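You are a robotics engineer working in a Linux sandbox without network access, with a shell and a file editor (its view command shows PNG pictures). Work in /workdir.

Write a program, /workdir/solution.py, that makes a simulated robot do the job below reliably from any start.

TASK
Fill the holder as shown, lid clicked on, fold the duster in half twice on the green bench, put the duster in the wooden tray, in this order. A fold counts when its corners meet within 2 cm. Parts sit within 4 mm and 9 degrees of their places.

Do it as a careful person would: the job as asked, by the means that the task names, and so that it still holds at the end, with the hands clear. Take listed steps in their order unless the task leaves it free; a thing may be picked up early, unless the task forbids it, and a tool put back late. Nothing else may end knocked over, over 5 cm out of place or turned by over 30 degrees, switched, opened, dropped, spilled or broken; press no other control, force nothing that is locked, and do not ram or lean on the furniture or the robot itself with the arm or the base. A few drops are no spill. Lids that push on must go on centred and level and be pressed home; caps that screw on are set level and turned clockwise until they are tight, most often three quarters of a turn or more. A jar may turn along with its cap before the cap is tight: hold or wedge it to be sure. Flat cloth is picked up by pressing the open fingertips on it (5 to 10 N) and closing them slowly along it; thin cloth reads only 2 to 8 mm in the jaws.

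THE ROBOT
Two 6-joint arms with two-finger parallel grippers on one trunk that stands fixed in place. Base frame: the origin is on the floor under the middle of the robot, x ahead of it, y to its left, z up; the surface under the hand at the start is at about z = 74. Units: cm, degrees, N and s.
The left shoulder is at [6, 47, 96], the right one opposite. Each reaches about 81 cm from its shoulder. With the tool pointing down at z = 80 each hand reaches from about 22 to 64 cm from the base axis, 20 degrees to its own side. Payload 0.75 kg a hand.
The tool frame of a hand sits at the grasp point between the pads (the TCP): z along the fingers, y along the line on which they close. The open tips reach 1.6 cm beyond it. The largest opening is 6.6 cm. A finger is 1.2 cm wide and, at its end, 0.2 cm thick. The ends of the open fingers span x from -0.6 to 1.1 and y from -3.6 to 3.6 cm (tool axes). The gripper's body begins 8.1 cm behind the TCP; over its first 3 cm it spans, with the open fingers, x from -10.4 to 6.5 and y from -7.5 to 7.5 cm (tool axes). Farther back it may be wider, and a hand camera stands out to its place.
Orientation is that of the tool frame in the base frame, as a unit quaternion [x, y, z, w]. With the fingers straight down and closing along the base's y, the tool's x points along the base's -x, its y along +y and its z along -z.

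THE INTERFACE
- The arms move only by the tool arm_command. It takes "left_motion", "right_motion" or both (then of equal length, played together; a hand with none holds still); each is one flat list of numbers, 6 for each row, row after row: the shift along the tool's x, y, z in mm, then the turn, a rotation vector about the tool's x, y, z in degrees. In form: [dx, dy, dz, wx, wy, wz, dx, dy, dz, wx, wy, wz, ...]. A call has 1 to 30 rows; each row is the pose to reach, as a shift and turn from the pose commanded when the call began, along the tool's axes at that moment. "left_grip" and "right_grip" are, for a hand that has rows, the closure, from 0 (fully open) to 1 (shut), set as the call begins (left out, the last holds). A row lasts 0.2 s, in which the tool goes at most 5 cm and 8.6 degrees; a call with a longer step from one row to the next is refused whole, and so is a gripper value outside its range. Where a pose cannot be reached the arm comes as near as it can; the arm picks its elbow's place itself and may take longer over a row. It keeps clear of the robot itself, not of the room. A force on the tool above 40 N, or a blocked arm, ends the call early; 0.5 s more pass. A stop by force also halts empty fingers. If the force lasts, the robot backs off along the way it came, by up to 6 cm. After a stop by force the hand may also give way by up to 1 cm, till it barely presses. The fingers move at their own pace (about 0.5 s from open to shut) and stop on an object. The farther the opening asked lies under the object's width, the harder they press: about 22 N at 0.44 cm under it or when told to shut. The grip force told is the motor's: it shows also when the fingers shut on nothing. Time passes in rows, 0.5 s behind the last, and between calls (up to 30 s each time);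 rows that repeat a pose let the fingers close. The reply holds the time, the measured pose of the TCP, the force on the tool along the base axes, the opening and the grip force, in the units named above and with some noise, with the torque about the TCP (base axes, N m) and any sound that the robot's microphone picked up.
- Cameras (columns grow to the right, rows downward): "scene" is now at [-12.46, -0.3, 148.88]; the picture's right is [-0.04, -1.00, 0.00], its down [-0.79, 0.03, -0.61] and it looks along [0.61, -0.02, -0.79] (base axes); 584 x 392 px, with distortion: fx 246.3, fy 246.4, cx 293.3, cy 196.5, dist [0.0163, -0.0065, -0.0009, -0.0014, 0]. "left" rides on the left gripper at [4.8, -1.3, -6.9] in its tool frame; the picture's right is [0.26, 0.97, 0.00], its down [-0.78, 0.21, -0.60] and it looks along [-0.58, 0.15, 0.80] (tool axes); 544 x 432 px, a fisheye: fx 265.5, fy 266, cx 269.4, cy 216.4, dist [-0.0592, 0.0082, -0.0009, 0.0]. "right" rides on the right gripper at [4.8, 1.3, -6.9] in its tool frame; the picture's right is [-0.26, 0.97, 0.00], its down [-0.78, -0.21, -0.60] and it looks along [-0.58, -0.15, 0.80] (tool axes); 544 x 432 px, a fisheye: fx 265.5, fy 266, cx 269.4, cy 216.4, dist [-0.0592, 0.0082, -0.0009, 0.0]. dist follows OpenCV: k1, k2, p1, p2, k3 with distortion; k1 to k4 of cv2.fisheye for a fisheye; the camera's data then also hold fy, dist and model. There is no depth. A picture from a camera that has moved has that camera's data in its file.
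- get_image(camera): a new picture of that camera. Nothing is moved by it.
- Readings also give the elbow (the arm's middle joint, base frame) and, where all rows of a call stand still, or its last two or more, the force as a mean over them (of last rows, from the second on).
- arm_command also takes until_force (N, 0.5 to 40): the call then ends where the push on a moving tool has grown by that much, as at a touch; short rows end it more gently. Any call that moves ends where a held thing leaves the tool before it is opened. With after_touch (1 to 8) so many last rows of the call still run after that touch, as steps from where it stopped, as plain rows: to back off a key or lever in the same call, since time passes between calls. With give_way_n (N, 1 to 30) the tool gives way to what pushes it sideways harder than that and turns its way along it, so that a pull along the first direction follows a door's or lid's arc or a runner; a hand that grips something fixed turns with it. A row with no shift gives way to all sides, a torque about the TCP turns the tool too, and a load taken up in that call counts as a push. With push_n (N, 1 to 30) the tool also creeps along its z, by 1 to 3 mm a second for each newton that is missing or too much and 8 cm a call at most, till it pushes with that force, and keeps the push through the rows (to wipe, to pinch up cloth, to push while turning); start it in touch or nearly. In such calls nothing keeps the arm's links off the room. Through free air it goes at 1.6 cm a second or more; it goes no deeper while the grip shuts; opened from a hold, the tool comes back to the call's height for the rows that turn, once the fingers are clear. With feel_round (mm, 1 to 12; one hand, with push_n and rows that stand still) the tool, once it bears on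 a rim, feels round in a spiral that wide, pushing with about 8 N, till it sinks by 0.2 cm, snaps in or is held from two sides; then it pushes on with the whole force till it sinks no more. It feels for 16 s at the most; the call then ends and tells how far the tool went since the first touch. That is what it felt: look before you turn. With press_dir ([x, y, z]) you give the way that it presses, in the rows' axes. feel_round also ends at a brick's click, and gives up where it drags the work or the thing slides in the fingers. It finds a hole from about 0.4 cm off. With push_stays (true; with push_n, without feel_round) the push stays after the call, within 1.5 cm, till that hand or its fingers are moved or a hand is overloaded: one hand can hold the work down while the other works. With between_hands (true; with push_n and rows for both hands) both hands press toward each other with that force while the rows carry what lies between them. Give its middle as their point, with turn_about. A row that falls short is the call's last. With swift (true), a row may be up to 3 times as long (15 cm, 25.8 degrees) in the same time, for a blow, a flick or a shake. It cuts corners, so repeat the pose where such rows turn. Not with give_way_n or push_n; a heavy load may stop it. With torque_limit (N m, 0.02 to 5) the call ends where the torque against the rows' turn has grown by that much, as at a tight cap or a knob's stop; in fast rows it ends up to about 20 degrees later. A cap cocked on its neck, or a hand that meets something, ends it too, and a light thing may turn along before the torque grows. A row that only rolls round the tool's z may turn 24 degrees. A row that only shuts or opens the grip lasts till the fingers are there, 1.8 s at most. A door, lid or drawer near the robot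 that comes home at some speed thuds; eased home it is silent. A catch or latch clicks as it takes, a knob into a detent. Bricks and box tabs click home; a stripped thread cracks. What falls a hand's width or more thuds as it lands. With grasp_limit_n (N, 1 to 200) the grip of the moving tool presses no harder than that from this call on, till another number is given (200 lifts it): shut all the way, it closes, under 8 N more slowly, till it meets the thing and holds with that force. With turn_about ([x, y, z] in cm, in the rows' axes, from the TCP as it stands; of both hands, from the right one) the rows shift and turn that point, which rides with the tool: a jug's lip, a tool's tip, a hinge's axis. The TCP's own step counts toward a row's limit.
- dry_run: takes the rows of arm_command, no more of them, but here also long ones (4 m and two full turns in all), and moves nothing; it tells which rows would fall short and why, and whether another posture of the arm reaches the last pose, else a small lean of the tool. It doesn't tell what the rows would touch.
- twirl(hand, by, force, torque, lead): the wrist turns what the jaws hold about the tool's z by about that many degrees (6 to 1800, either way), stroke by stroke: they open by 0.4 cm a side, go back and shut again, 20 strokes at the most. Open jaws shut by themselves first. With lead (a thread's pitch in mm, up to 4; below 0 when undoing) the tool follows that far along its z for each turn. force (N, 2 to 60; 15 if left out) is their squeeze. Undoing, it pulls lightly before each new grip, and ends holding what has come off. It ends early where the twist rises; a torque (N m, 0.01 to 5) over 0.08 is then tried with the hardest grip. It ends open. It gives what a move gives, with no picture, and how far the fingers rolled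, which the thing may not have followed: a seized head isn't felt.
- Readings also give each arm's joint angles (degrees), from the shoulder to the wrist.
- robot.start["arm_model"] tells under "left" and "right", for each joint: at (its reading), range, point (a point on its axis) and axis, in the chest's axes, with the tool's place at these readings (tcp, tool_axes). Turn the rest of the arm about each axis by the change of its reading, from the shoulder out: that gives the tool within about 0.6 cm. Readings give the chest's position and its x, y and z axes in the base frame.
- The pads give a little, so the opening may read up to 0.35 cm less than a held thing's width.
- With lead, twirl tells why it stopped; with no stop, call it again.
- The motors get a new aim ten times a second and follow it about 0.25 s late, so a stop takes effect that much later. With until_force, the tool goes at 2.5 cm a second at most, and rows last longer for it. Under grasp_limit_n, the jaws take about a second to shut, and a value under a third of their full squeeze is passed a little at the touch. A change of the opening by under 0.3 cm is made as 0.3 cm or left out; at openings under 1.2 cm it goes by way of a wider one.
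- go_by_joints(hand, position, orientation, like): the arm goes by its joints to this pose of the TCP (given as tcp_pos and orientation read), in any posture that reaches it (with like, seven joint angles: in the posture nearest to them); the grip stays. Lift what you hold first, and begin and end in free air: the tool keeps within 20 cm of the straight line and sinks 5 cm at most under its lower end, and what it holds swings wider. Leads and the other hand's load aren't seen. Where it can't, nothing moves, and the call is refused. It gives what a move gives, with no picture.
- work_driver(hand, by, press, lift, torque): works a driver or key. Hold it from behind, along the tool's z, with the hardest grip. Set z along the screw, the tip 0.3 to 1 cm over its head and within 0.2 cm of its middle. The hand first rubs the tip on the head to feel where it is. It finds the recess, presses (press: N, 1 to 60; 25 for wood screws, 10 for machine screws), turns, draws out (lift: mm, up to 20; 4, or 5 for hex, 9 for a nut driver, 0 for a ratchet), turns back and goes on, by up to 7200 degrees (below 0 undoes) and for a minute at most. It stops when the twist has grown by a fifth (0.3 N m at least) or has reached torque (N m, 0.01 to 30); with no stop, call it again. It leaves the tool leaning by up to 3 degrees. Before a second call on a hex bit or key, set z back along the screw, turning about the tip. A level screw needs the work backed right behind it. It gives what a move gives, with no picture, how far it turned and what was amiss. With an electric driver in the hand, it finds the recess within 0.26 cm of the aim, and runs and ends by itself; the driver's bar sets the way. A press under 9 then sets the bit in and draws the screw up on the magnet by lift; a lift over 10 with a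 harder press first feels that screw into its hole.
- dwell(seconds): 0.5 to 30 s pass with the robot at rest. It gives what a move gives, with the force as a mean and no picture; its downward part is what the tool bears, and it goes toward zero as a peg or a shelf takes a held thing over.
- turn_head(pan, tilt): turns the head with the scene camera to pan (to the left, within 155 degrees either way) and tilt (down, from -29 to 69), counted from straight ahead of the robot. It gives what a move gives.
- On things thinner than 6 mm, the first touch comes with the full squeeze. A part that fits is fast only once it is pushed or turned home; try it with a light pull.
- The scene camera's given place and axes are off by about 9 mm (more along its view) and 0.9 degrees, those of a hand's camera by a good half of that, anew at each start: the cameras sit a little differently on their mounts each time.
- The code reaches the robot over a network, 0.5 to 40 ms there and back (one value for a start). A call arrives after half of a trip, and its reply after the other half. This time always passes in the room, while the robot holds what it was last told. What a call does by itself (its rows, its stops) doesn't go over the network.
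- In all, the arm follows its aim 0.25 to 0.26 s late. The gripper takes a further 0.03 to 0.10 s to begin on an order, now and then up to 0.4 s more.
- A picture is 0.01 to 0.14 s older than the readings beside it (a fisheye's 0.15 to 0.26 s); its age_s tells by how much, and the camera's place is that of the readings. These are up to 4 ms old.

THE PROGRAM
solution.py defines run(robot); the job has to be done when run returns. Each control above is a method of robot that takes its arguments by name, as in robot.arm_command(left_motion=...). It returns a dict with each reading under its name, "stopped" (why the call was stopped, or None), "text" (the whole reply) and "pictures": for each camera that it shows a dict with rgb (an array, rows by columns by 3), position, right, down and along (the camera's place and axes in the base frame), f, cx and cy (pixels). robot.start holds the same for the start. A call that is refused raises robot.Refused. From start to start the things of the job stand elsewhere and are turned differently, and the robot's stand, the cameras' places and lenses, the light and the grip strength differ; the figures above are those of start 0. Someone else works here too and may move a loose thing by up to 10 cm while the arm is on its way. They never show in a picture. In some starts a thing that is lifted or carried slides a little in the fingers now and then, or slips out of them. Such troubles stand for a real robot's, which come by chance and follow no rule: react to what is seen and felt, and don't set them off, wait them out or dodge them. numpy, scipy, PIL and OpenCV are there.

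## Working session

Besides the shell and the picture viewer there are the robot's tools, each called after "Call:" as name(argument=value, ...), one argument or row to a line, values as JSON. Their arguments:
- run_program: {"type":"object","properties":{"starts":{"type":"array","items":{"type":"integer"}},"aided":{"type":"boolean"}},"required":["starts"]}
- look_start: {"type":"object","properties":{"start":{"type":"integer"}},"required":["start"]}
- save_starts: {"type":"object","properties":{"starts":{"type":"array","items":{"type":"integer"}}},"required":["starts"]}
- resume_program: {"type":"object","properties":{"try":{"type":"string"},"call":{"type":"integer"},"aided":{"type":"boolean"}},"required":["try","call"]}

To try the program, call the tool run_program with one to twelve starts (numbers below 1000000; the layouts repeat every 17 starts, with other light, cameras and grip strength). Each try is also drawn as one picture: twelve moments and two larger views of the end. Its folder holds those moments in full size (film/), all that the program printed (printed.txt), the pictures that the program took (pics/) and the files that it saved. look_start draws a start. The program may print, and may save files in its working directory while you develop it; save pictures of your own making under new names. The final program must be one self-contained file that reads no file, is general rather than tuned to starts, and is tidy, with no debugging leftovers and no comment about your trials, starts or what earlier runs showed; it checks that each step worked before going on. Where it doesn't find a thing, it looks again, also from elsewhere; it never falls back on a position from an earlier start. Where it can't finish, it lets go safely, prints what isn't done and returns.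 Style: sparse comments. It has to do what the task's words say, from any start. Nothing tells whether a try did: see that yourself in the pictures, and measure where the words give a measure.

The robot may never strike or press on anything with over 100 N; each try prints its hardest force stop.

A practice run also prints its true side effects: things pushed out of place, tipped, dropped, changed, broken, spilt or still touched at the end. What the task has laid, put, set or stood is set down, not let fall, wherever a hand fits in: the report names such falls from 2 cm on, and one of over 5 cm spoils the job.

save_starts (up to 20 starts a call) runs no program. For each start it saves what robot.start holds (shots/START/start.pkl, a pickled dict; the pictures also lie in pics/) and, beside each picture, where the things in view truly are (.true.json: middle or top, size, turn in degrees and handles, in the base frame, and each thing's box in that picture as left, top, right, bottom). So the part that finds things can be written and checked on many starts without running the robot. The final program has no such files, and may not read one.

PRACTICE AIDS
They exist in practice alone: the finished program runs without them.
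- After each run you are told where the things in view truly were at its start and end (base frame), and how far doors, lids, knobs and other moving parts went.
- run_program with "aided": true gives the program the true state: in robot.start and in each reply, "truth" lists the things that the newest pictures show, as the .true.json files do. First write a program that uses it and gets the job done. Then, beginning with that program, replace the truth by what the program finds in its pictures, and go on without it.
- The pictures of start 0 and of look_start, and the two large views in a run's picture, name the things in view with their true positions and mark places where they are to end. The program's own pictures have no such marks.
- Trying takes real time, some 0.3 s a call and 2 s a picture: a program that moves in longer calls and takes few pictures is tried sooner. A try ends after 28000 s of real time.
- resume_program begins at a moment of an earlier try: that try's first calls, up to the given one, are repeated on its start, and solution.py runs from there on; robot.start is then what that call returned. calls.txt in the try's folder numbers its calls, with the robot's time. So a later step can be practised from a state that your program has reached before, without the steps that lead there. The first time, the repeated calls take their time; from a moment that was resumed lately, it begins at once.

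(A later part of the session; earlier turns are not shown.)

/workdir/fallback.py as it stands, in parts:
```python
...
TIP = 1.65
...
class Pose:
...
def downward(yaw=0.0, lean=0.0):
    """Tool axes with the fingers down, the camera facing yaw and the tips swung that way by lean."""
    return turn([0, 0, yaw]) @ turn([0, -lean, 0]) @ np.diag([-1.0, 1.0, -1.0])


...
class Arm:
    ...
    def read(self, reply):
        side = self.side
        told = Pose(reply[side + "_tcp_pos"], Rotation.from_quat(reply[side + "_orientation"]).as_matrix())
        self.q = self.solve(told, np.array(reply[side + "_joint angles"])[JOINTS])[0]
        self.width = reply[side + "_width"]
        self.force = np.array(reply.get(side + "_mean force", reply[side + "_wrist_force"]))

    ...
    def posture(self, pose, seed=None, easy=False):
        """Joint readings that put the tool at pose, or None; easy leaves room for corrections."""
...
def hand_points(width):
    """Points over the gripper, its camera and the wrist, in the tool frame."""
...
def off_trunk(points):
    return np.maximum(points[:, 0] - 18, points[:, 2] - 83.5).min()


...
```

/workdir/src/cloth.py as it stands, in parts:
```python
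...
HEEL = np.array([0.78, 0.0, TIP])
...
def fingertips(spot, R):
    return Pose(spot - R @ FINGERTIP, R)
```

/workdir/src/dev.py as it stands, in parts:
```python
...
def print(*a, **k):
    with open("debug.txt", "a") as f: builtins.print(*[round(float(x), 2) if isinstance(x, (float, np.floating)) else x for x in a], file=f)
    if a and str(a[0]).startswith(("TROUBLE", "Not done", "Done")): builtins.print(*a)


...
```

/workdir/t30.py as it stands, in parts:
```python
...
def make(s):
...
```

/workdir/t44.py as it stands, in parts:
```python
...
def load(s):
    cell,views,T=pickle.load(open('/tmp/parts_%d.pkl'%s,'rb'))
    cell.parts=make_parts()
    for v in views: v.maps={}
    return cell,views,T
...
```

Call:
run_program(
  starts=[0,2,3,4,8,9,12,13,34,36,38,42],
  aided=true,
)

```text
start 0: the program ran to its end; ended at 197 s after 97 calls; force stops 0; side effects: none; picture: runs/120_start0/film.png
truly, at the start (base frame, cm): polish tin middle [42.6, 28.0, 76.1], turned -127.0 degrees; lemon oil bottle middle [49.0, 45.1, 78.7], turned 162.0 degrees; round wax brush middle [49.6, 22.2, 79.6], turned -173.0 degrees; pale filler stick middle [43.6, 42.2, 77.1], turned 76.0 degrees; dark filler stick middle [29.1, 27.3, 77.1], turned -91.0 degrees; red lid middle [39.0, 18.1, 74.6], turned 103.0 degrees; duster middle [49.1, -3.8, 74.0], its own corners [[31.6, 14.1, 74.1], [31.5, -20.2, 74.1], [65.7, -21.0, 74.1], [65.8, 13.4, 74.1]], 100% lying open; green bench top [65.0, -3.0, 74.0], turned -90.0 degrees; wooden tray top [45.5, -36.4, 74.5], turned -105.0 degrees; wooden tray middle [45.5, -36.4, 75.5], turned -105.0 degrees; leaflet middle [80.7, 25.6, 87.3], turned -107.0 degrees
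truly, at the end (base frame, cm): polish tin middle [42.6, 28.0, 76.1], turned -127.0 degrees; lemon oil bottle middle [49.0, 45.1, 78.7], turned 162.0 degrees; round wax brush middle [49.6, 22.2, 79.6], turned -173.0 degrees; pale filler stick middle [43.6, 42.2, 77.1], turned 76.0 degrees; red lid middle [39.0, 18.1, 74.6], turned 103.0 degrees; duster middle [44.0, -35.0, 75.3], its own corners [[51.7, -28.6, 74.6], [52.5, -27.8, 74.9], [54.4, -28.6, 74.6], [52.8, -28.3, 74.6]], 26% lying open; wooden tray top [45.5, -36.4, 74.5], turned -105.0 degrees; wooden tray middle [45.5, -36.4, 75.5], turned -105.0 degrees

start 2: the program ran to its end; ended at 314 s after 162 calls; force stops 0; side effects: none; picture: runs/120_start2/film.png
truly, at the start (base frame, cm): polish tin middle [53.2, 21.0, 76.1], turned 99.0 degrees; lemon oil bottle middle [38.3, 22.6, 78.7], turned 89.0 degrees; round wax brush middle [40.6, 45.1, 79.6], turned -74.0 degrees; pale filler stick middle [47.9, 21.5, 77.1], turned 169.0 degrees; dark filler stick middle [48.9, 38.5, 77.1], turned 12.0 degrees; red lid middle [37.9, 31.0, 74.6], turned 60.0 degrees; duster middle [56.7, -9.5, 74.0], its own corners [[38.9, 8.1, 74.1], [39.5, -26.3, 74.1], [73.6, -26.3, 74.1], [73.1, 8.0, 74.1]], 100% lying open; green bench top [70.0, -8.0, 74.0], turned -90.0 degrees; wooden tray top [47.2, -46.2, 74.5], turned -80.0 degrees
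truly, at the end (base frame, cm): polish tin middle [53.2, 21.0, 76.1], turned 99.0 degrees; lemon oil bottle middle [38.3, 22.6, 78.7], turned 89.0 degrees; round wax brush middle [40.6, 45.1, 79.6], turned -74.0 degrees; pale filler stick middle [47.9, 21.5, 77.1], turned 169.0 degrees; red lid middle [37.9, 31.0, 74.6], turned 60.0 degrees; duster middle [46.4, -46.9, 74.8], its own corners [[51.8, -37.2, 74.6], [53.3, -36.9, 74.6], [53.2, -36.9, 74.6], [50.7, -37.7, 74.7]], 28% lying open; wooden tray middle [47.3, -46.2, 75.5], turned -80.0 degrees

start 3: the program ran to its end; ended at 187 s after 94 calls; force stops 0; side effects: none; picture: runs/120_start3/film.png
truly, at the start (base frame, cm): polish tin middle [36.4, 29.0, 76.1], turned -5.0 degrees; lemon oil bottle middle [26.7, 48.6, 78.7], turned 24.0 degrees; round wax brush middle [24.7, 40.5, 79.6], turned -137.0 degrees; pale filler stick middle [30.2, 33.5, 77.1], turned -83.0 degrees; dark filler stick middle [39.6, 57.8, 77.1], turned -53.0 degrees; red lid middle [27.3, 26.4, 74.6], turned 106.0 degrees; duster middle [39.9, 1.3, 74.0], its own corners [[20.8, 17.4, 74.1], [24.1, -16.8, 74.1], [58.1, -14.1, 74.1], [54.8, 20.0, 74.1]], 100% lying open; green bench top [60.0, 2.0, 74.0], turned -90.0 degrees; wooden tray middle [47.4, -35.8, 75.5], turned -75.0 degrees
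truly, at the end (base frame, cm): polish tin middle [36.4, 29.0, 76.1], turned -5.0 degrees; duster middle [46.4, -35.9, 75.1], its own corners [[51.1, -26.1, 74.6], [50.0, -25.8, 74.9], [51.1, -25.4, 74.8], [51.1, -25.2, 74.7]], 26% lying open; green bench top [60.0, 2.0, 74.0], turned -90.0 degrees; wooden tray top [47.4, -35.8, 74.5], turned -75.0 degrees; wooden tray middle [47.4, -35.8, 75.5], turned -75.0 degrees

start 4: the program ran to its end; ended at 199 s after 101 calls; force stops 0; side effects: none; picture: runs/120_start4/film.png
truly, at the start (base frame, cm): polish tin middle [45.1, 20.2, 76.1], turned 174.0 degrees; lemon oil bottle middle [28.2, 36.7, 78.7], turned 114.0 degrees; round wax brush middle [55.0, 48.4, 79.6], turned 48.0 degrees; pale filler stick middle [42.3, 38.7, 77.1], turned -110.0 degrees; dark filler stick middle [47.3, 27.7, 77.1], turned 65.0 degrees; red lid middle [36.2, 23.6, 74.6], turned 104.0 degrees; duster middle [43.7, -6.0, 74.0], its own corners [[26.7, 12.4, 74.1], [25.7, -22.0, 74.1], [59.9, -23.5, 74.1], [60.7, 10.7, 74.1]], 100% lying open; green bench top [65.0, -3.0, 74.0], turned -90.0 degrees; wooden tray top [55.1, -39.1, 74.5], turned -94.0 degrees
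truly, at the end (base frame, cm): polish tin middle [45.1, 20.2, 76.1], turned 174.0 degrees; round wax brush middle [55.0, 48.4, 79.6], turned 48.0 degrees; pale filler stick middle [42.3, 38.7, 77.1], turned -110.0 degrees; dark filler stick middle [47.3, 27.7, 77.1], turned 65.0 degrees; red lid middle [36.2, 23.6, 74.6], turned 104.0 degrees; duster middle [54.7, -38.8, 75.1], its own corners [[61.3, -30.7, 74.6], [61.2, -30.4, 74.9], [63.2, -30.8, 74.7], [62.3, -30.6, 74.7]], 26% lying open; green bench top [65.0, -3.0, 74.0], turned -90.0 degrees; wooden tray top [55.1, -39.1, 74.5], turned -94.0 degrees; wooden tray middle [55.1, -39.1, 75.5], turned -94.0 degrees

start 8: the program ran to its end; ended at 193 s after 96 calls; force stops 0; side effects: none; picture: runs/120_start8/film.png
truly, at the start (base frame, cm): polish tin middle [40.7, 20.7, 76.1], turned -104.0 degrees; lemon oil bottle middle [41.3, 39.5, 78.7], turned -97.0 degrees; round wax brush middle [49.6, 29.5, 79.6], turned 103.0 degrees; pale filler stick middle [37.8, 32.3, 77.1], turned 117.0 degrees; dark filler stick middle [56.9, 46.0, 77.1], turned -82.0 degrees; red lid middle [29.5, 40.2, 74.6], turned 76.0 degrees; duster middle [47.6, -4.9, 74.0], its own corners [[30.5, 13.4, 74.1], [29.7, -20.9, 74.1], [63.8, -22.4, 74.1], [64.6, 11.8, 74.1]], 100% lying open; green bench top [65.0, -3.0, 74.0], turned -90.0 degrees; wooden tray top [55.9, -43.3, 74.5], turned -63.0 degrees
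truly, at the end (base frame, cm): polish tin middle [40.7, 20.7, 76.1], turned -104.0 degrees; lemon oil bottle middle [41.3, 39.5, 78.7], turned -97.0 degrees; round wax brush middle [49.6, 29.5, 79.6], turned 103.0 degrees; pale filler stick middle [37.8, 32.3, 77.1], turned 117.0 degrees; dark filler stick middle [56.9, 46.0, 77.1], turned -82.0 degrees; duster middle [53.9, -44.0, 74.9], its own corners [[56.5, -32.7, 74.6], [55.5, -32.7, 74.9], [55.1, -32.7, 74.8], [55.2, -32.8, 74.7]], 27% lying open; green bench top [65.0, -3.0, 74.0], turned -90.0 degrees; wooden tray middle [55.9, -43.3, 75.5], turned -63.0 degrees

start 9: the program ran to its end; ended at 205 s after 105 calls; force stops 0; side effects: none; picture: runs/120_start9/film.png
truly, at the start (base frame, cm): polish tin middle [40.1, 29.4, 76.1], turned 36.0 degrees; lemon oil bottle middle [41.5, 17.8, 78.7], turned 180.0 degrees; round wax brush middle [41.0, 39.8, 79.6], turned -85.0 degrees; pale filler stick middle [32.5, 30.5, 77.1], turned -55.0 degrees; dark filler stick middle [47.7, 43.1, 77.1], turned 42.0 degrees; red lid middle [41.7, 47.8, 74.6], turned 80.0 degrees; duster middle [44.3, -3.4, 74.0], its own corners [[25.5, 13.2, 74.1], [28.0, -21.1, 74.1], [62.2, -19.3, 74.1], [59.7, 15.0, 74.1]], 100% lying open; green bench top [65.0, -3.0, 74.0], turned -90.0 degrees; wooden tray top [55.9, -44.2, 74.5], turned -75.0 degrees
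truly, at the end (base frame, cm): polish tin middle [40.1, 29.4, 76.1], turned 36.0 degrees; lemon oil bottle middle [41.5, 17.8, 78.7], turned 180.0 degrees; round wax brush middle [41.0, 39.8, 79.6], turned -85.0 degrees; pale filler stick middle [32.5, 30.5, 77.1], turned -55.0 degrees; dark filler stick middle [47.7, 43.1, 77.1], turned 42.0 degrees; red lid middle [41.7, 47.8, 74.6], turned 80.0 degrees; duster middle [53.9, -43.0, 75.0], its own corners [[58.6, -33.4, 74.6], [61.7, -35.2, 74.7], [60.8, -32.4, 74.6], [57.5, -32.9, 74.6]], 29% lying open; wooden tray middle [55.9, -44.2, 75.5], turned -75.0 degrees

start 12: the program ran to its end; ended at 186 s after 96 calls; force stops 0; side effects: none; picture: runs/120_start12/film.png
truly, at the start (base frame, cm): polish tin middle [27.4, 36.7, 76.1], turned -134.0 degrees; lemon oil bottle middle [26.7, 26.8, 78.7], turned 75.0 degrees; round wax brush middle [38.6, 44.1, 79.6], turned 120.0 degrees; pale filler stick middle [32.4, 51.0, 77.1], turned -79.0 degrees; dark filler stick middle [37.2, 35.7, 77.1], turned 15.0 degrees; red lid middle [31.7, 19.6, 74.6], turned 16.0 degrees; duster middle [40.2, -0.9, 74.0], its own corners [[23.2, 17.5, 74.1], [22.2, -16.9, 74.1], [56.4, -18.5, 74.1], [57.2, 15.8, 74.1]], 100% lying open; green bench top [60.0, -3.0, 74.0], turned -90.0 degrees; wooden tray top [51.3, -44.4, 74.5], turned -96.0 degrees
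truly, at the end (base frame, cm): round wax brush middle [38.6, 44.1, 79.6], turned 120.0 degrees; dark filler stick middle [37.2, 35.7, 77.1], turned 15.0 degrees; red lid middle [31.7, 19.6, 74.6], turned 16.0 degrees; duster middle [50.8, -43.8, 75.0], its own corners [[60.4, -36.8, 74.6], [58.4, -36.0, 74.9], [58.0, -35.6, 74.7], [58.5, -35.6, 74.6]], 27% lying open; green bench top [60.0, -3.0, 74.0], turned -90.0 degrees; wooden tray top [51.3, -44.4, 74.5], turned -96.0 degrees; wooden tray middle [51.3, -44.4, 75.5], turned -96.0 degrees

start 13: the program ran to its end; ended at 179 s after 91 calls; force stops 0; side effects: none; picture: runs/120_start13/film.png
truly, at the start (base frame, cm): polish tin middle [45.0, 33.1, 76.1], turned -153.0 degrees; lemon oil bottle middle [44.9, 61.3, 78.7], turned 135.0 degrees; round wax brush middle [48.6, 40.9, 79.6], turned -35.0 degrees; pale filler stick middle [49.1, 54.9, 77.1], turned -142.0 degrees; dark filler stick middle [36.3, 27.8, 77.1], turned -67.0 degrees; red lid middle [33.7, 49.2, 74.6], turned 39.0 degrees; duster middle [43.5, 4.9, 74.0], its own corners [[26.9, 23.7, 74.1], [25.1, -10.6, 74.1], [59.2, -13.1, 74.1], [61.0, 21.2, 74.1]], 100% lying open; green bench top [65.0, 7.0, 74.0], turned -90.0 degrees; wooden tray top [48.6, -33.5, 74.5], turned -78.0 degrees; wooden tray middle [48.6, -33.5, 75.5], turned -78.0 degrees
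truly, at the end (base frame, cm): polish tin middle [45.0, 33.1, 76.1], turned -153.0 degrees; lemon oil bottle middle [44.9, 61.3, 78.7], turned 135.0 degrees; round wax brush middle [48.6, 40.9, 79.6], turned -35.0 degrees; pale filler stick middle [49.1, 54.9, 77.1], turned -142.0 degrees; dark filler stick middle [36.3, 27.8, 77.1], turned -67.0 degrees; red lid middle [33.7, 49.2, 74.6], turned 39.0 degrees; duster middle [47.1, -33.2, 74.8], its own corners [[52.9, -22.5, 74.6], [51.1, -22.9, 74.8], [51.4, -22.9, 74.8], [51.9, -22.7, 74.7]], 27% lying open; green bench top [65.0, 7.0, 74.0], turned -90.0 degrees; wooden tray top [48.6, -33.5, 74.5], turned -78.0 degrees; wooden tray middle [48.6, -33.5, 75.5], turned -78.0 degrees

start 34: the program ran to its end; ended at 210 s after 106 calls; force stops 0; side effects: none; picture: runs/120_start34/film.png
truly, at the start (base frame, cm): polish tin middle [42.6, 28.0, 76.1], turned -127.0 degrees; lemon oil bottle middle [49.0, 45.1, 78.7], turned 162.0 degrees; round wax brush middle [49.6, 22.2, 79.6], turned -173.0 degrees; pale filler stick middle [43.6, 42.2, 77.1], turned 76.0 degrees; dark filler stick middle [29.1, 27.3, 77.1], turned -91.0 degrees; red lid middle [39.0, 18.1, 74.6], turned 103.0 degrees; duster middle [49.1, -3.8, 74.0], its own corners [[31.6, 14.1, 74.1], [31.5, -20.2, 74.1], [65.7, -21.0, 74.1], [65.8, 13.4, 74.1]], 100% lying open; green bench top [65.0, -3.0, 74.0], turned -90.0 degrees; wooden tray top [45.5, -36.4, 74.5], turned -105.0 degrees; leaflet middle [80.7, 25.6, 87.3], turned -107.0 degrees
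truly, at the end (base frame, cm): polish tin middle [42.6, 28.0, 76.1], turned -127.0 degrees; lemon oil bottle middle [49.0, 45.1, 78.7], turned 162.0 degrees; pale filler stick middle [43.6, 42.2, 77.1], turned 76.0 degrees; dark filler stick middle [29.1, 27.3, 77.1], turned -91.0 degrees; red lid middle [39.0, 18.1, 74.6], turned 103.0 degrees; duster middle [45.3, -35.0, 75.2], its own corners [[52.9, -26.7, 74.6], [55.1, -31.2, 74.7], [56.5, -32.0, 74.6], [54.0, -27.6, 74.6]], 26% lying open; green bench top [65.0, -3.0, 74.0], turned -90.0 degrees; wooden tray top [45.5, -36.4, 74.5], turned -105.0 degrees; wooden tray middle [45.5, -36.4, 75.5], turned -105.0 degrees

start 36: the program ran to its end; ended at 272 s after 131 calls; force stops 0; side effects: none; picture: runs/120_start36/film.png
truly, at the start (base frame, cm): polish tin middle [53.2, 21.0, 76.1], turned 99.0 degrees; lemon oil bottle middle [38.3, 22.6, 78.7], turned 89.0 degrees; round wax brush middle [40.6, 45.1, 79.6], turned -74.0 degrees; pale filler stick middle [47.9, 21.5, 77.1], turned 169.0 degrees; dark filler stick middle [48.9, 38.5, 77.1], turned 12.0 degrees; red lid middle [37.9, 31.0, 74.6], turned 60.0 degrees; duster middle [56.7, -9.5, 74.0], its own corners [[38.9, 8.1, 74.1], [39.5, -26.3, 74.1], [73.6, -26.3, 74.1], [73.1, 8.0, 74.1]], 100% lying open; green bench top [70.0, -8.0, 74.0], turned -90.0 degrees; wooden tray top [47.2, -46.2, 74.5], turned -80.0 degrees; wooden tray middle [47.2, -46.2, 75.5], turned -80.0 degrees
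truly, at the end (base frame, cm): lemon oil bottle middle [38.3, 22.6, 78.7], turned 89.0 degrees; round wax brush middle [40.6, 45.1, 79.6], turned -74.0 degrees; dark filler stick middle [48.9, 38.5, 77.1], turned 12.0 degrees; red lid middle [37.9, 31.0, 74.6], turned 60.0 degrees; duster middle [44.7, -45.0, 75.2], its own corners [[56.2, -36.9, 74.6], [55.4, -37.4, 74.7], [34.8, -34.7, 78.8], [38.4, -35.7, 77.6]], 36% lying open; wooden tray middle [47.2, -46.2, 75.5], turned -80.0 degrees
TROUBLE the folded duster lies where the hand can't draw it into the tray

start 38: the program ran to its end; ended at 190 s after 98 calls; force stops 0; side effects: none; picture: runs/120_start38/film.png
truly, at the start (base frame, cm): polish tin middle [45.1, 20.2, 76.1], turned 174.0 degrees; lemon oil bottle middle [28.3, 36.7, 78.7], turned 114.0 degrees; round wax brush middle [55.0, 48.4, 79.6], turned 48.0 degrees; pale filler stick middle [42.3, 38.7, 77.1], turned -110.0 degrees; dark filler stick middle [47.3, 27.7, 77.1], turned 65.0 degrees; red lid middle [36.2, 23.6, 74.6], turned 104.0 degrees; duster middle [43.7, -6.0, 74.0], its own corners [[26.7, 12.4, 74.1], [25.7, -22.0, 74.1], [59.9, -23.6, 74.1], [60.7, 10.7, 74.1]], 100% lying open; green bench top [65.0, -3.0, 74.0], turned -90.0 degrees; wooden tray top [55.1, -39.1, 74.5], turned -94.0 degrees
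truly, at the end (base frame, cm): pale filler stick middle [42.3, 38.7, 77.1], turned -110.0 degrees; red lid middle [36.2, 23.6, 74.6], turned 104.0 degrees; duster middle [54.6, -38.2, 75.2], its own corners [[63.1, -30.6, 74.6], [62.3, -30.2, 74.9], [62.6, -30.4, 74.8], [61.9, -30.0, 74.7]], 25% lying open; green bench top [65.0, -3.0, 74.0], turned -90.0 degrees; wooden tray middle [55.1, -39.1, 75.5], turned -94.0 degrees

start 42: the program ran to its end; ended at 194 s after 90 calls; force stops 0; side effects: none; picture: runs/120_start42/film.png
truly, at the start (base frame, cm): polish tin middle [40.7, 20.7, 76.1], turned -104.0 degrees; lemon oil bottle middle [41.3, 39.5, 78.7], turned -97.0 degrees; round wax brush middle [49.6, 29.5, 79.6], turned 103.0 degrees; pale filler stick middle [37.8, 32.3, 77.1], turned 117.0 degrees; dark filler stick middle [56.9, 46.0, 77.1], turned -82.0 degrees; red lid middle [29.5, 40.2, 74.6], turned 76.0 degrees; duster middle [47.6, -4.9, 74.0], its own corners [[30.5, 13.4, 74.1], [29.7, -20.9, 74.1], [63.8, -22.4, 74.1], [64.6, 11.9, 74.1]], 100% lying open; green bench top [65.0, -3.0, 74.0], turned -90.0 degrees; wooden tray top [55.9, -43.3, 74.5], turned -63.0 degrees
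truly, at the end (base frame, cm): polish tin middle [40.7, 20.7, 76.1], turned -104.0 degrees; pale filler stick middle [37.8, 32.3, 77.1], turned 117.0 degrees; duster middle [54.8, -43.4, 74.9], its own corners [[56.8, -32.7, 74.6], [57.3, -32.1, 74.8], [57.7, -32.0, 74.7], [56.6, -32.4, 74.6]], 27% lying open; wooden tray middle [55.9, -43.3, 75.5], turned -63.0 degrees
```

```bash
cd /workdir; cat > ld.py <<'E'
import sys,glob,re,numpy as np
for a in sys.argv[1:]:
  rows=[]
  for d in sorted(glob.glob('/workdir/runs/%s_*'%a),key=lambda d:int(d.split('start')[1])):
    T=open(d+'/debug.txt').read().split('\n'); num=lambda l:[float(x) for x in re.findall(r'-?\d+\.?\d*',l)]
    v=re.sub(r"[{}' ]",'',T[0][2:]) if T[0].startswith('V') else ''
    heel=' '.join('%.2f'%np.mean(num(l)[2:4]) for l in T if ' heel' in l)
    res=[re.sub(r'.* c3 \S+ \S+ ','',l).replace('ALL ','=') for l in T if 'outline' in l and 'ALL' in l]
    bad=[l.strip()[:70] for l in T if 'SETBACK' in l or 'TROUBLE' in l]
    print(d.split('start')[1].ljust(3),v,'h',heel,'|',' | '.join(res),*bad[:3])
E
python ld.py 120
```

```text
0   rs:0.45 h 0.10 | x 3.4 -1.0 0 y -0.5 -0.4 2.0 =4.4 | x 0.4 -0.5 0.1 y -1.0 -0.4 1.6 =2.7
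2   rs:0.45 h 0.30 0.05 0.30 -0.60 | x 0 -0.7 -0.7 y 1.2 2.7 2.6 =2.8 | x -0.2 -0.1 -0.2 y 1.2 2.7 2.6 =2.7 SETBACK the duster is not in both hands
3   rs:0.45 h 0.10 | x 1.5 -0.2 -0.3 y -0.6 -1.2 0.3 =2.0 | x 0.8 0.2 0.2 y -0.3 -1.2 -0.1 =1.3
4   rs:0.45 h 0.00 0.05 0.30 | x 0.1 -0.6 0 y -1.6 -0.4 1.7 =3.3 | x 0 -0.3 0.3 y -1.0 -1.1 0.9 =2.0
8   rs:0.45 h 0.25 | x 0.3 0.4 -0.3 y 1.1 0.6 0 =1.3 | x 0.7 0.1 -0.1 y 1.1 0.3 0 =1.4
9   rs:0.45 h 0.40 0.15 | x 0.7 0.8 0.3 y 0.7 3.1 4.1 =4.1 | x 0.7 3.2 0.3 y 0.9 3.5 3.3 =4.8
12  rs:0.45 h -0.05 0.30 | x 1.3 0.4 -0.5 y 1.9 0.7 0.1 =2.5 | x 1.2 0.4 0 y 1.9 -0.1 -0.5 =2.7
13  rs:0.45 h 0.30 0.10 | x 0.1 0.1 -0.1 y 0.8 -0.5 -0.1 =1.3 | x 0.2 -0.1 0 y 1.0 -0.8 -0.5 =1.9
34  rs:0.45 h -0.10 0.05 0.45 0.15 | x -0.6 2.4 3.9 y -1.8 1.9 3.9 =7.3 | x -0.6 3.2 3.7 y -1.3 1.9 3.5 =6.4
36  rs:0.45 h 1.61 |  SETBACK the left hand can't reach [56.8  5.8 75.8] TROUBLE the folded duster lies where the hand can't draw it into the t
38  rs:0.45 h -0.05 0.30 | x 0.3 -0.1 -0.1 y 1.2 0.7 1.4 =1.4 | x 0.6 0.2 0.4 y 1.2 0.4 0.7 =1.3
42  rs:0.45 h 0.20 | x 0.3 0.3 0 y -0.5 1.4 2.1 =2.6 | x 0.4 0.1 0.3 y 0 0.7 1.1 =1.2
```

```bash
cd /workdir && cat > t55.py <<'E'
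import cv2, numpy as np, pickle, sys, re
# rows: borne, pinched, lifted (left camera) for fold 2
o=[]
for r in sys.argv[1:]:
    a,b=r.split('_'); d='runs/%s_start%s'%(a,b)
    T=open(d+'/debug.txt').read().split('\n')
    n=[int(l.split()[0]) for l in T if ' pinched ' in l][-1]
    res=[l for l in T if 'outline' in l and 'ALL' in l]
    L=pickle.load(open(d+'/log.pkl','rb'))['log']
    ks=[k for k in range(len(L)) if 'left' in L[k][2].get('pictures',{})]
    i=max(j for j,k in enumerate(ks) if k<n)
    for k in ks[i-1:i+2]:
        im=np.ascontiguousarray(L[k][2]['pictures']['left']['rgb'][100:290,20:520,::-1])
        im=np.clip(255*(im/255.)**0.7,0,255).astype(np.uint8)
        cv2.putText(im,r+' '+(re.sub('.* x ','',res[0]) if res else ''),(3,14),0,.42,(255,0,0),1); o.append(im)
cv2.imwrite('pics/a.png',np.vstack([np.hstack(o[i:i+3]) for i in range(0,len(o),3)]))
E
python t55.py 120_0 120_3 120_34 120_42 120_8 120_38; for s in 0 3 4 34 42 8 13 38 12 9; do echo $s $(grep -E "outline.*c1-2" runs/120_start$s/debug.txt | tail -1 | sed 's/.* c3/c3/') '|' $(grep pinched runs/120_start$s/debug.txt | tail -1 | sed 's/.* c3/c3/') '|' $(grep hanging runs/120_start$s/debug.txt | tail -1| sed 's/.* x/x/'); done
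```

```text
0 c3 29.8 14.8 c0 0.1 0.8 c1-2 0.1 0.8 c2 -0.8 -34.4 | c3 29.9 13.3 c0 0.6 0.8 c1-2 0.5 0.2 c2 -1.3 -30.4 w 0.18 0.6 | x 0.9 -4.7 -4.1 y -1.2 -2.6 -0.3 z -0.7 0 0.3 ALL 5.8 w 0.18 0.18
3 c3 29.7 13.2 c0 -0.3 0.8 c1-2 -0.2 0.8 c2 -0.7 -34.4 | c3 29.3 11.4 c0 0.5 0.6 c1-2 0.3 0.6 c2 -0.6 -30.4 w 0.54 0.8 | x 1.2 -1.8 -2.1 y -1.1 -1.8 -0.7 z 0.9 0.7 0.2 ALL 3.4 w 0.18 0.18
4 c3 30.3 11.8 c0 -0.3 0.7 c1-2 0 0.6 c2 -0.8 -34.3 | c3 30.1 10.1 c0 0.1 0.7 c1-2 0.7 0 c2 -1.8 -30 w 0.24 0.16 | x 0 -2.2 -0.9 y -2.3 -2.4 -0.3 ALL 3.3 w 0.22 0.16
34 c3 28.4 15.5 c0 -0.3 0.7 c1-2 0.1 0.7 c2 -0.2 -34.4 | c3 30.2 15.7 c0 0.2 0.5 c1-2 0.6 -0.1 c2 -4.2 -29.3 w 0.83 0.17 | x 2.7 -2.4 -0.7 y -1.5 1.5 3.8 z -0.8 2.9 3.9 ALL 7.9 w 0.21 0.17
42 c3 30.4 11.8 c0 -0.3 0.8 c1-2 -0.1 0.6 c2 -0.8 -34.3 | c3 30 9.9 c0 0.2 0.9 c1-2 0.7 0.4 c2 -0.7 -30 w 0.76 0.23 | x 0.6 -2.2 -2.3 y -1.6 -0.3 0.3 ALL 3.5 w 0.23 0.21
8 c3 29.9 11.7 c0 0 0.9 c1-2 -0.3 0.5 c2 -0.3 -34.1 | c3 29.5 10.1 c0 -0.1 0.8 c1-2 -0.1 0.2 c2 -0.3 -30.3 w 0.73 0.2 | x 0.2 -2.0 -1.9 y 0.5 -0.3 -0.6 z 0.2 0.6 -0.1 ALL 2.4 w 0.26 0.2
13 c3 28.5 15.3 c0 -0.3 0.7 c1-2 -0.1 0.6 c2 -0.1 -34.3 | c3 28.5 13.6 c0 -0.1 0.8 c1-2 0.1 0.5 c2 -0.6 -30.2 w 0.26 0.17 | x 0.3 -2.0 -1.8 y 0.4 -1.6 -1.0 ALL 3.1 w 0.26 0.17
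38 c3 30.3 11.8 c0 -0.3 0.7 c1-2 0 0.6 c2 -0.6 -34.3 | c3 29.8 10.1 c0 0.3 0.8 c1-2 0.3 0.7 c2 -0.2 -30.4 w 0.82 0.18 | x 0 -2.1 -1.4 y 0.3 -1.2 -0.3 ALL 2.6 w 0.18 0.18
12 c3 29.9 12.4 c0 -0.4 0.8 c1-2 -0.4 0.7 c2 0.3 -34.3 | c3 29.6 10.7 c0 -0.3 0.6 c1-2 0.3 0.6 c2 0.1 -30.3 w 0.84 0.27 | x -0.3 -1.7 -1.7 y 1.2 -0.3 -0.5 z 0.9 0.9 -0.1 ALL 2.4 w 0.24 0.22
9 c3 30.5 12.2 c0 -0.4 0.9 c1-2 -0.2 0.5 c2 -0.3 -34.1 | c3 30 10.5 c0 -0.3 0.6 c1-2 -0.1 0.4 c2 -0.2 -30.2 w 0.31 0.4 | x 1.0 -1.0 -0.9 y -0.9 1.6 2.7 z 0.5 0.9 0.3 ALL 4.1 w 0.22 0.13
```

View /workdir/pics/a.png

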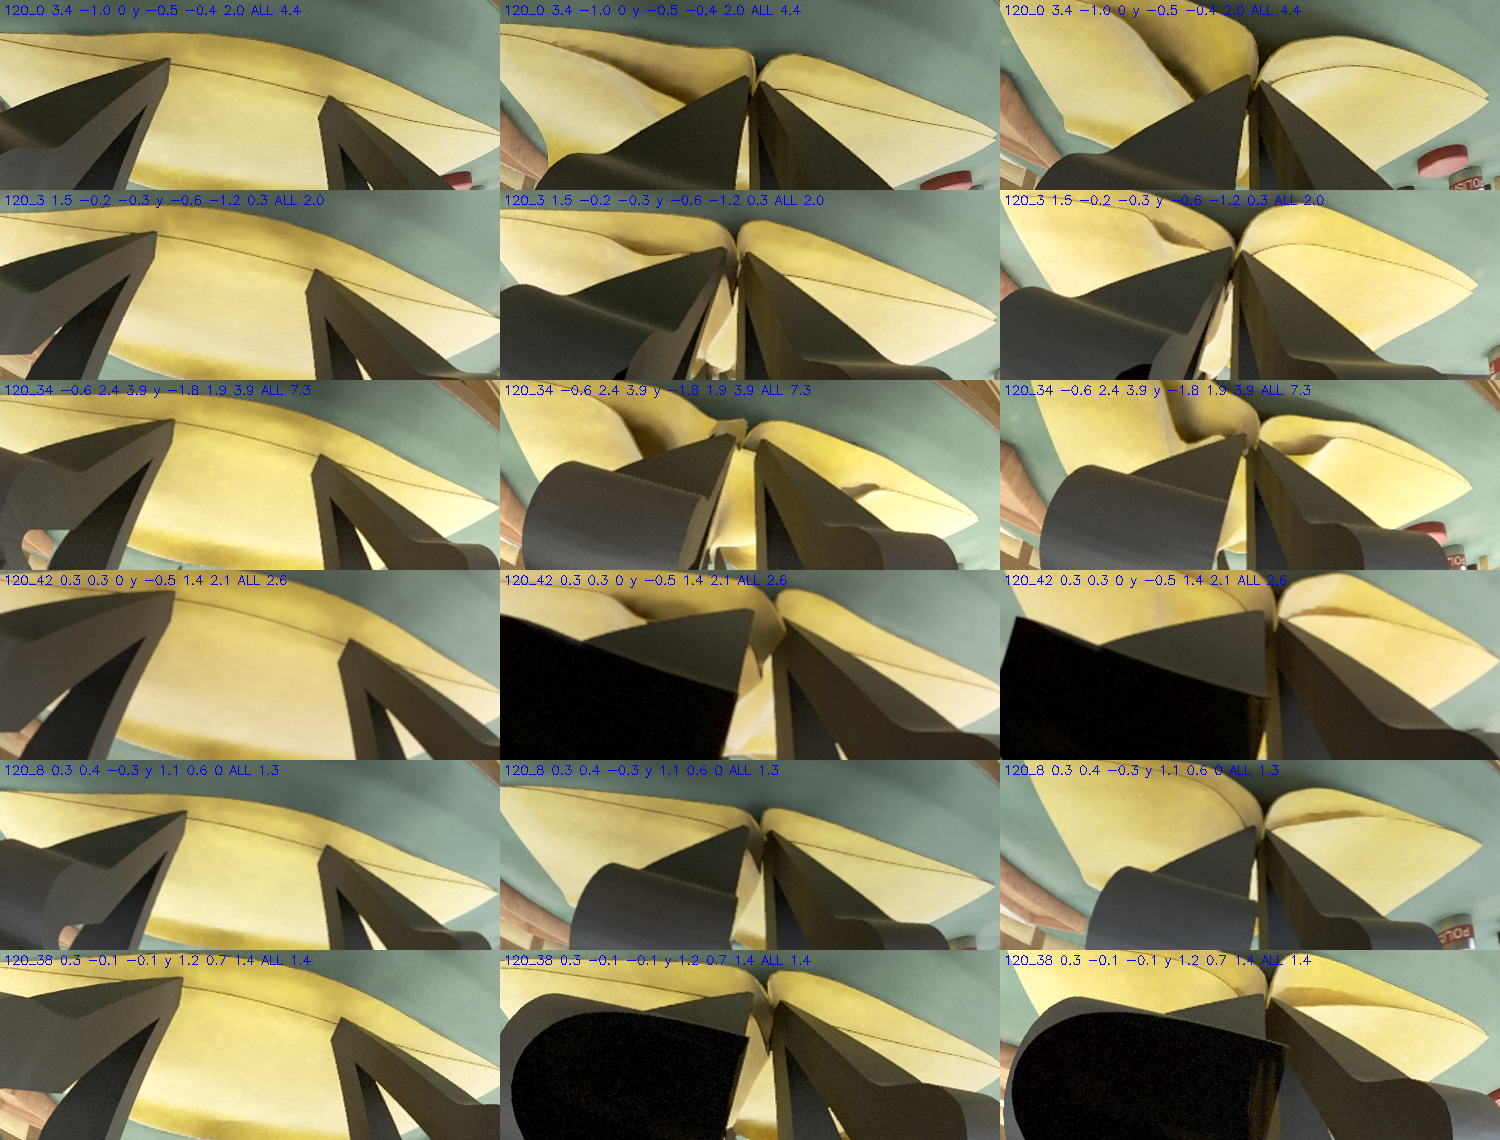

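```bash
cd /workdir && grep -n -i -B2 -A12 "regrip\|seed" src/fold_0*.py src/fold_103.py src/y*.py src/x*.py | cut -c1-200 | head -120; cat src/y2.py | head -50; grep -h "^V" runs/*/debug.txt | sort | uniq -c | sort -k1nr | head -70 | tr -d "'" | awk '{printf "%s; ", $0}' | tr -s ' '
```

```text
src/fold_092.py-9-TILT = 28
src/fold_092.py-10-HIGH = 7
src/fold_092.py:11:V = dict(far=2.35, regrip='', heel=0.35, high=1.0, inset=2.2, raised=0.5, lean=25, bite=2.2, aside=2.6)
src/fold_092.py-12-
src/fold_092.py-13-
src/fold_092.py-14-def crease_between(left, right):
src/fold_092.py-15-    """The frame of a fold line: midway between the spots, its y toward the left hand's."""
src/fold_092.py-16-    return standing(*(left + right)[:2] / 2, heading(left - right) - 90)
src/fold_092.py-17-
src/fold_092.py-18-
src/fold_092.py-19-def pinch_spots(edges, first=3.0, second=3.0):
src/fold_092.py-20-    a, b = (edge.mean(0) for edge in edges)
src/fold_092.py-21-    return np.array([a + first * unit(b - a), b + second * unit(a - b)])
src/fold_092.py-22-
src/fold_092.py-23-
--
src/fold_092.py-182-        lower, upper = layer_edges(view, rim, (-PINCH / 2, PINCH / 2))
src/fold_092.py-183-        depths = np.maximum(upper - 0.21 * abs(tool.R[2, 2] / tool.R[2, 0]) - 0.15 * self.misses, lower + 0.3)
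src/fold_092.py:184:        if 'L' in V['regrip']: depths = lower + V['heel']
src/fold_092.py-185-        print("  band", lower, upper - lower)
src/fold_092.py-186-        R = turn([0, 0, np.clip(np.degrees((depths[0] - depths[1]) / PINCH), -4, 4)]) @ tool.R
src/fold_092.py-187-        return Pose(rim(depths.mean() * AHEAD) - R @ HEEL, R)
src/fold_092.py-188-
src/fold_092.py-189-    def is_lifted(self, rim):
src/fold_092.py-190-        """Whether the left hand's camera sees the bare bench under that part of the edge."""
src/fold_092.py-191-        view = self.cell.look(self.left)
src/fold_092.py-192-        tones = sample(view.tones @ YELLOWNESS, view.project(rim(lattice((0.4, 0.9), (-0.6, 0.6), [0.1], 0.15))))
src/fold_092.py-193-        print("  lifted", (tones > 0.15).mean())
src/fold_092.py-194-        return (tones > 0.15).mean() < 0.7
src/fold_092.py-195-
src/fold_092.py-196-    # ------------------------------------------------------------ handling
--
src/fold_092.py-287-        rig.grip(self.arms, 0, grasp_limit_n=30)
src/fold_092.py-288-        SNAP(self, "pinched", ("left", "right") if layered else ())
src/fold_092.py:289:        if layered and V['regrip']:
src/fold_092.py-290-            rig.together({arm: [tool.shifted(V['raised'] * UP)] for arm, tool in tools.items()}, step=0.5)
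src/fold_092.py-291-            for arm, rim, inset in zip(self.arms, rims, (V['inset'], 1.8)):
src/fold_092.py:292:                if arm.side[0].upper() in V['regrip']:
src/fold_092.py-293-                    tools[arm] = fingertips(rim(inset * AHEAD), tools[arm].R)
src/fold_092.py-294-                    rig.grip(arm, PINCH)
src/fold_092.py-295-                    rig.go(arm, arm.pose.shifted(1.5 * UP), tools[arm].shifted(2.2 * UP), step=1.0)
src/fold_092.py-296-                    SNAP(self, "over", (arm.side,))
src/fold_092.py-297-                    rig.go(arm, tools[arm].shifted(V['high'] * UP), step=1.0, within=0.15)
src/fold_092.py-298-                    rig.grip(arm, 0, grasp_limit_n=30)
src/fold_092.py:299:                    SNAP(self, "regrip", (arm.side,))
src/fold_092.py-300-        crease = crease_between(*(tool(FINGERTIP) for tool in tools.values()))
src/fold_092.py-301-        hands = {arm: crease.inverse() @ tool for arm, tool in tools.items()}
src/fold_092.py-302-        if self.carry(hands, [crease.shifted(3 * UP)]) and (not layered or self.is_lifted(rims[0])):
src/fold_092.py-303-            return crease, hands
src/fold_092.py-304-        self.misses += layered and self.left.width > 0.08
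src/fold_092.py-305-        # Opening the fingers on the bench spreads the ridge out again.
src/fold_092.py-306-        rig.together({arm: [tool.shifted(-0.3 * UP)] for arm, tool in tools.items()}, step=0.8, pressing=True)
src/fold_092.py-307-        rig.grip(self.arms, OPEN)
src/fold_092.py-308-        raise Setback("the duster is not in both hands")
src/fold_092.py-309-
src/fold_092.py-310-    def fold(self, edges, landing, hands, layered):
src/fold_092.py-311-        crease, hands = self.pinch(edges, hands, layered)
--
src/y2.py-17-    rig.go(L, heel.shifted(8 * UP))
src/y2.py-18-    rig.together({arm: [tool @ Pose(-2.5 * UP)] for arm, tool in tools.items()})
src/y2.py:19:    if V['mode'] == 'seed':
src/y2.py:20:        seed = at(lower.mean() + 0.5)
src/y2.py:21:        self.bear(L, seed, 6.0)
src/y2.py-22-        rig.grip(L, V['wide'] - V['take'])
src/y2.py:23:        SNAP(self, "seeded", ("left",))
src/y2.py:24:        rig.go(L, seed.shifted(1.2 * UP))
src/y2.py-25-        rig.grip(L, V['wide2'])
src/y2.py-26-        rig.go(L, tools[L].shifted(1.2 * UP))
src/y2.py-27-        self.bear(L, tools[L], 7.0); self.bear(R, tools[R], 7.0)
src/y2.py-28-        SNAP(self, "set", ("left",))
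src/y2.py-29-        rig.grip(self.arms, 0, grasp_limit_n=30)
src/y2.py-30-    if V['mode'] == 'far':
src/y2.py-31-        self.bear(R, tools[R], 7.0)
src/y2.py-32-        rig.grip(R, 0, grasp_limit_n=30)
src/y2.py-33-        rig.go(R, tools[R].shifted(V['rise'] * UP), step=0.7)
src/y2.py:34:        SNAP(self, "seeded", ("left",))
src/y2.py-35-        self.bear(L, tools[L], 7.0)
src/y2.py-36-        SNAP(self, "set", ("left",))
src/y2.py-37-        rig.grip(L, 0, grasp_limit_n=30)
src/y2.py-38-    SNAP(self, "pinched", ("left",))
src/y2.py-39-    crease = crease_between(*(tool(FINGERTIP) for tool in tools.values()))
src/y2.py-40-    hands = {arm: crease.inverse() @ tool for arm, tool in tools.items()}
src/y2.py-41-    self.carry(hands, [crease.shifted(3 * UP)]); SNAP(self, "lifted", ("left",))
src/y2.py-42-    return crease, hands
src/y2.py-43-Folder.pinch = pinch

_pinch = Folder.pinch
def pinch(self, edges, hands, layered):
    if not layered or not V.get('mode'): return _pinch(self, edges, hands, layered)
    rig, L, R = self.rig, self.left, self.right
    self.hover({arm: tool @ LOOKOUT for arm, tool in hands.items()})
    inward = unit(edges[1].mean(0) - edges[0].mean(0))
    views = [self.cell.look(arm) for arm in self.arms]
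    rims = [self.find_rim(*row) for row in zip(views, edges, (inward, -inward), (2.0, 6.5))]
    rim = rims[0] @ Pose(V['ls'] * LEFT)
    lower, upper = layer_edges(views[0], rim, (-PINCH / 2, PINCH / 2)); print('  band', lower, upper - lower)
    heel = self.aim_at_layers(views[0], rim, hands[L])
    depth = rim.inverse()(heel(HEEL))[0]
    at = lambda d: heel.shifted((d - depth) * rim.R[:, 0])
    tools = {L: at(upper.mean() + V['deep']), R: fingertips(rims[1]((V['far'], -V['rs'], 0)), hands[R].R)}
    rig.grip(L, V['wide'])
    rig.go(L, heel.shifted(8 * UP))
    rig.together({arm: [tool @ Pose(-2.5 * UP)] for arm, tool in tools.items()})
    if V['mode'] == 'seed':
        seed = at(lower.mean() + 0.5)
        self.bear(L, seed, 6.0)
        rig.grip(L, V['wide'] - V['take'])
        SNAP(self, "seeded", ("left",))
        rig.go(L, seed.shifted(1.2 * UP))
        rig.grip(L, V['wide2'])
        rig.go(L, tools[L].shifted(1.2 * UP))
        self.bear(L, tools[L], 7.0); self.bear(R, tools[R], 7.0)
        SNAP(self, "set", ("left",))
        rig.grip(self.arms, 0, grasp_limit_n=30)
    if V['mode'] == 'far':
        self.bear(R, tools[R], 7.0)
        rig.grip(R, 0, grasp_limit_n=30)
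        rig.go(R, tools[R].shifted(V['rise'] * UP), step=0.7)
        SNAP(self, "seeded", ("left",))
        self.bear(L, tools[L], 7.0)
        SNAP(self, "set", ("left",))
        rig.grip(L, 0, grasp_limit_n=30)
    SNAP(self, "pinched", ("left",))
    crease = crease_between(*(tool(FINGERTIP) for tool in tools.values()))
    hands = {arm: crease.inverse() @ tool for arm, tool in tools.items()}
    self.carry(hands, [crease.shifted(3 * UP)]); SNAP(self, "lifted", ("left",))
    return crease, hands
Folder.pinch = pinch
 12 V {rs: 0.45}; 12 V {wide: 5.4, ls: 0.1}; 8 V {stow: 0, cycles: [(25, 15), (25, 15), (25, 15), (0, 15), (25, 0)]}; 6 V {far: 0.9, aside: 8.3}; 6 V {far: 0.9, regrip: L, aside: 8.3}; 6 V {far: 1.6, spread: 1.0}; 6 V {far: 2.35, spread: 1.0}; 6 V {ls: 0.2, rs: 0.5, wide: 3.7, stow: 1}; 6 V {ls: 0.25, rs: 0.5, stow: 1}; 6 V {rs: 0.15, rw: 5.4}; 6 V {rs: 0.1}; 6 V {stow: 0, rs: 0.1, ls: 0, wide: 6.3, rw: 6.3, w1: 6.3}; 6 V {stow: 0, rs: 0.1, ls: 0, wide: 6.3}; 4 V {gap: 0.08}; 4 V {gap: 0.21}; 4 V {gap: 0.35}; 4 V {ls: 0.15, rs: 0.3, wide: 5.5, stow: 0}; 4 V {ls: 0.15, rs: 0.3, wide: 6.5, stow: 0}; 4 V {s1: 0.3, t1: 20, stow: 0}; 4 V {s1: 0.45, stow: 0}; 4 V {t1: 30, stow: 0}; 3 V {ls: -0.4, rs: -0.6, stow: 0}; 3 V {ls: -0.4, rs: 0.6, stow: 0}; 3 V {ls: 0.6, rs: -0.6, stow: 0}; 3 V {ls: 0.6, rs: 0.6, stow: 0}; 3 V {stow: 0, mode: seed, wide: 5.4, take: 1.0, wide2: 5.0, deep: 1.0}; 2 V {stow: 0, mode: far, wide: 5.4, rise: 2.5, deep: 1.0}; 2 V {stow: 0, mode: far, wide: 5.4, rise: 5, deep: 1.0}; 2 V {stow: 0, mode: seed, wide: 5.4, take: 2.0, wide2: 4.6, deep: 1.0}; 
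```

```bash
cd /workdir && for f in $(grep -l "regrip" runs/*/debug.txt); do echo $f $(grep -E "regrip |hanging|outline.*ALL|SETBACK" $f | grep -v "^V" | sed -n '2,4p' | cut -c1-130 | tr '\n' '|'); done; d=$(dirname $(grep -l "regrip" runs/*/debug.txt | sed -n 2p)); grep -n "over\|regrip\|pinched" $d/debug.txt | cut -c1-30; echo $d
```

```text
runs/060_start42/debug.txt
runs/061_start42/debug.txt
runs/091_start4/debug.txt 34 hanging c3 22.0 1.8 x 0 -1.6 -1.2 y 1.1 0.1 -0.9 z 0.5 0.9 -0.1 ALL 2.4 w 0.35 0.19|43 outline area 308 ext 16.5 16.5 c3 26.6 1.8 x 0.8 0.8 -0.1 y 1.5 0.7 -0.2 ALL 1.9|
runs/092_start34/debug.txt SETBACK the right hand can't reach [44.8 -0.4 75.7]|86 regrip c3 29.8 14.6 c0 -0.6 0.2 c1-2 0.1 0 c2 0.3 -30.8|91 hanging c3 21.7 -1.6 x 0.7 -2.3 -1.5 y 0.3 -0.4 -0.3 ALL 3.1 w 0.28 0.21|
runs/092_start38/debug.txt 62 regrip c3 28.8 10.5 c0 -0.5 0.6 c1-2 -0.4 0.3 c2 0.2 -30.4|67 hanging c3 21.8 -1.6 x -0.1 -1.5 -1.4 y 0.9 0.5 -0.5 z 0.2 0.6 0.1 ALL 1.9 w 0.26 0.16|75 outline area 311 ext 17.4 15.9 c3 27.0 -2.0 x 0.5 0.5 -0.2 y 1.9 2.1 0.9 ALL 2.2|
runs/092_start41/debug.txt 60 regrip c3 29.2 10.2 c0 0 0.7 c1-2 -0.5 1.1 c2 2.4 -33.3| SETBACK the duster is not in both hands|100 regrip c3 28.2 8.4 c0 0 2.0 c1-2 0 0.5 c2 0.2 -27.4|
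runs/092_start42/debug.txt 60 regrip c3 28.8 10 c0 -0.7 0.3 c1-2 -0.2 0.2 c2 0.6 -30|65 hanging c3 21.9 2.3 x 0.1 -1.3 -0.6 y 0.7 0.1 -1.3 z 0.1 0.7 0.1 ALL 2.1 w 0.32 0.21|73 outline area 315 ext 17.0 16.2 c3 27.9 1.3 x 0.3 0.7 -0.2 y 1.4 2.1 0.5 ALL 2.2|
runs/092_start47/debug.txt 57 regrip c3 28.6 12.6 c0 -0.6 0.4 c1-2 0 0.4 c2 1.0 -29.4|62 hanging c3 22.5 0 x 0.2 -3.4 -3.9 y -0.4 0.5 -1.1 z 0 3.1 -0.1 ALL 4.8 w 0.23 0.16|70 outline area 313 ext 17.9 15.2 c3 29.5 1.0 x 0.1 3.1 -0.5 y -2.3 1.6 0.8 ALL 4.9|
runs/092_start7/debug.txt 59 regrip c3 29.4 10.8 c0 0.2 0 c1-2 0.1 0.5 c2 -0.7 -30.7|64 hanging c3 22.1 -4.4 x 0.2 -1.3 -1.3 y -0.8 1.5 2.7 z 0.6 0.7 -0.1 ALL 3.9 w 0.2 0.17|72 outline area 338 ext 18.8 15.9 c3 27.8 -4.7 x 0.6 0.7 0.1 y -0.2 2.8 4.0 ALL 4.2|
8:17 pinched c3 [28.8  9.4 74.
9:20 regripped c3 [28.8  9.4 7
runs/061_start42
```

```bash
cd /workdir && cat > t71.py <<'E'
from t30 import *
f,c,C=make(4)
H=hand_points(5.5); HR=hand_points(4.5)
for yl in (0,180):
 for far in (2.35,1.6):
  for lr in (0,-5,-10):
    row=[]
    for ll in (25,20,16,12,8,4):
        R=downward(yl,ll if yl==0 else -ll); L=Pose(np.array([30.2,-5.5,74])-R@(HEEL if yl==0 else np.array([-.19,0,TIP])),R); Rr=fingertips(np.array([46.1-far,-5.5,74]),downward(0,lr))
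        row.append('%d: %.1f %s%s %.1f'%(ll,cKDTree(L(H)).query(Rr(HR))[0].min(),'L' if f.left.posture(L) is not None else '-','R' if f.right.posture(Rr) is not None else '-',off_trunk(L(H))))
    print(yl,far,lr,' | '.join(row))
print(f.left.limits)
E
python t71.py
```

```text
0 2.35 0 25: 4.2 LR 3.5 | 20: 2.8 LR 4.0 | 16: 1.8 LR 4.4 | 12: 1.0 LR 4.9 | 8: 1.2 LR 5.4 | 4: 1.3 LR 5.9
0 2.35 -5 25: 5.3 LR 3.5 | 20: 3.9 LR 4.0 | 16: 3.0 LR 4.4 | 12: 2.2 LR 4.9 | 8: 1.5 LR 5.4 | 4: 0.6 LR 5.9
0 2.35 -10 25: 6.4 LR 3.5 | 20: 5.2 LR 4.0 | 16: 4.2 LR 4.4 | 12: 3.4 LR 4.9 | 8: 2.3 LR 5.4 | 4: 1.1 LR 5.9
0 1.6 0 25: 4.9 LR 3.5 | 20: 3.5 LR 4.0 | 16: 2.5 LR 4.4 | 12: 1.7 LR 4.9 | 8: 1.4 LR 5.4 | 4: 0.9 LR 5.9
0 1.6 -5 25: 6.0 LR 3.5 | 20: 4.7 LR 4.0 | 16: 3.7 LR 4.4 | 12: 2.9 LR 4.9 | 8: 2.0 LR 5.4 | 4: 0.7 LR 5.9
0 1.6 -10 25: 6.8 LR 3.5 | 20: 5.6 LR 4.0 | 16: 4.8 LR 4.4 | 12: 4.0 LR 4.9 | 8: 3.0 LR 5.4 | 4: 1.8 LR 5.9
180 2.35 0 25: 5.2 LR -2.0 | 20: 4.3 LR -1.5 | 16: 3.5 LR -1.0 | 12: 2.8 LR -0.5 | 8: 2.1 LR 0.2 | 4: 1.3 LR 0.9
180 2.35 -5 25: 5.7 LR -2.0 | 20: 4.8 LR -1.5 | 16: 4.1 LR -1.0 | 12: 3.3 LR -0.5 | 8: 2.6 LR 0.2 | 4: 2.0 LR 0.9
180 2.35 -10 25: 6.4 LR -2.0 | 20: 5.5 LR -1.5 | 16: 4.8 LR -1.0 | 12: 4.1 LR -0.5 | 8: 3.4 LR 0.2 | 4: 2.8 LR 0.9
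180 1.6 0 25: 5.9 LR -2.0 | 20: 5.0 LR -1.5 | 16: 4.2 LR -1.0 | 12: 3.5 LR -0.5 | 8: 2.8 LR 0.2 | 4: 2.1 LR 0.9
180 1.6 -5 25: 6.5 LR -2.0 | 20: 5.5 LR -1.5 | 16: 4.8 LR -1.0 | 12: 4.1 LR -0.5 | 8: 3.4 LR 0.2 | 4: 2.7 LR 0.9
180 1.6 -10 25: 7.1 LR -2.0 | 20: 6.2 LR -1.5 | 16: 5.5 LR -1.0 | 12: 4.8 LR -0.5 | 8: 4.2 LR 0.2 | 4: 3.6 LR 0.9
[[-175.  175.]
 [-104.   70.]
 [   2.  178.]
 [-175.  175.]
 [-105.  126.]
 [-175.  175.]]
```

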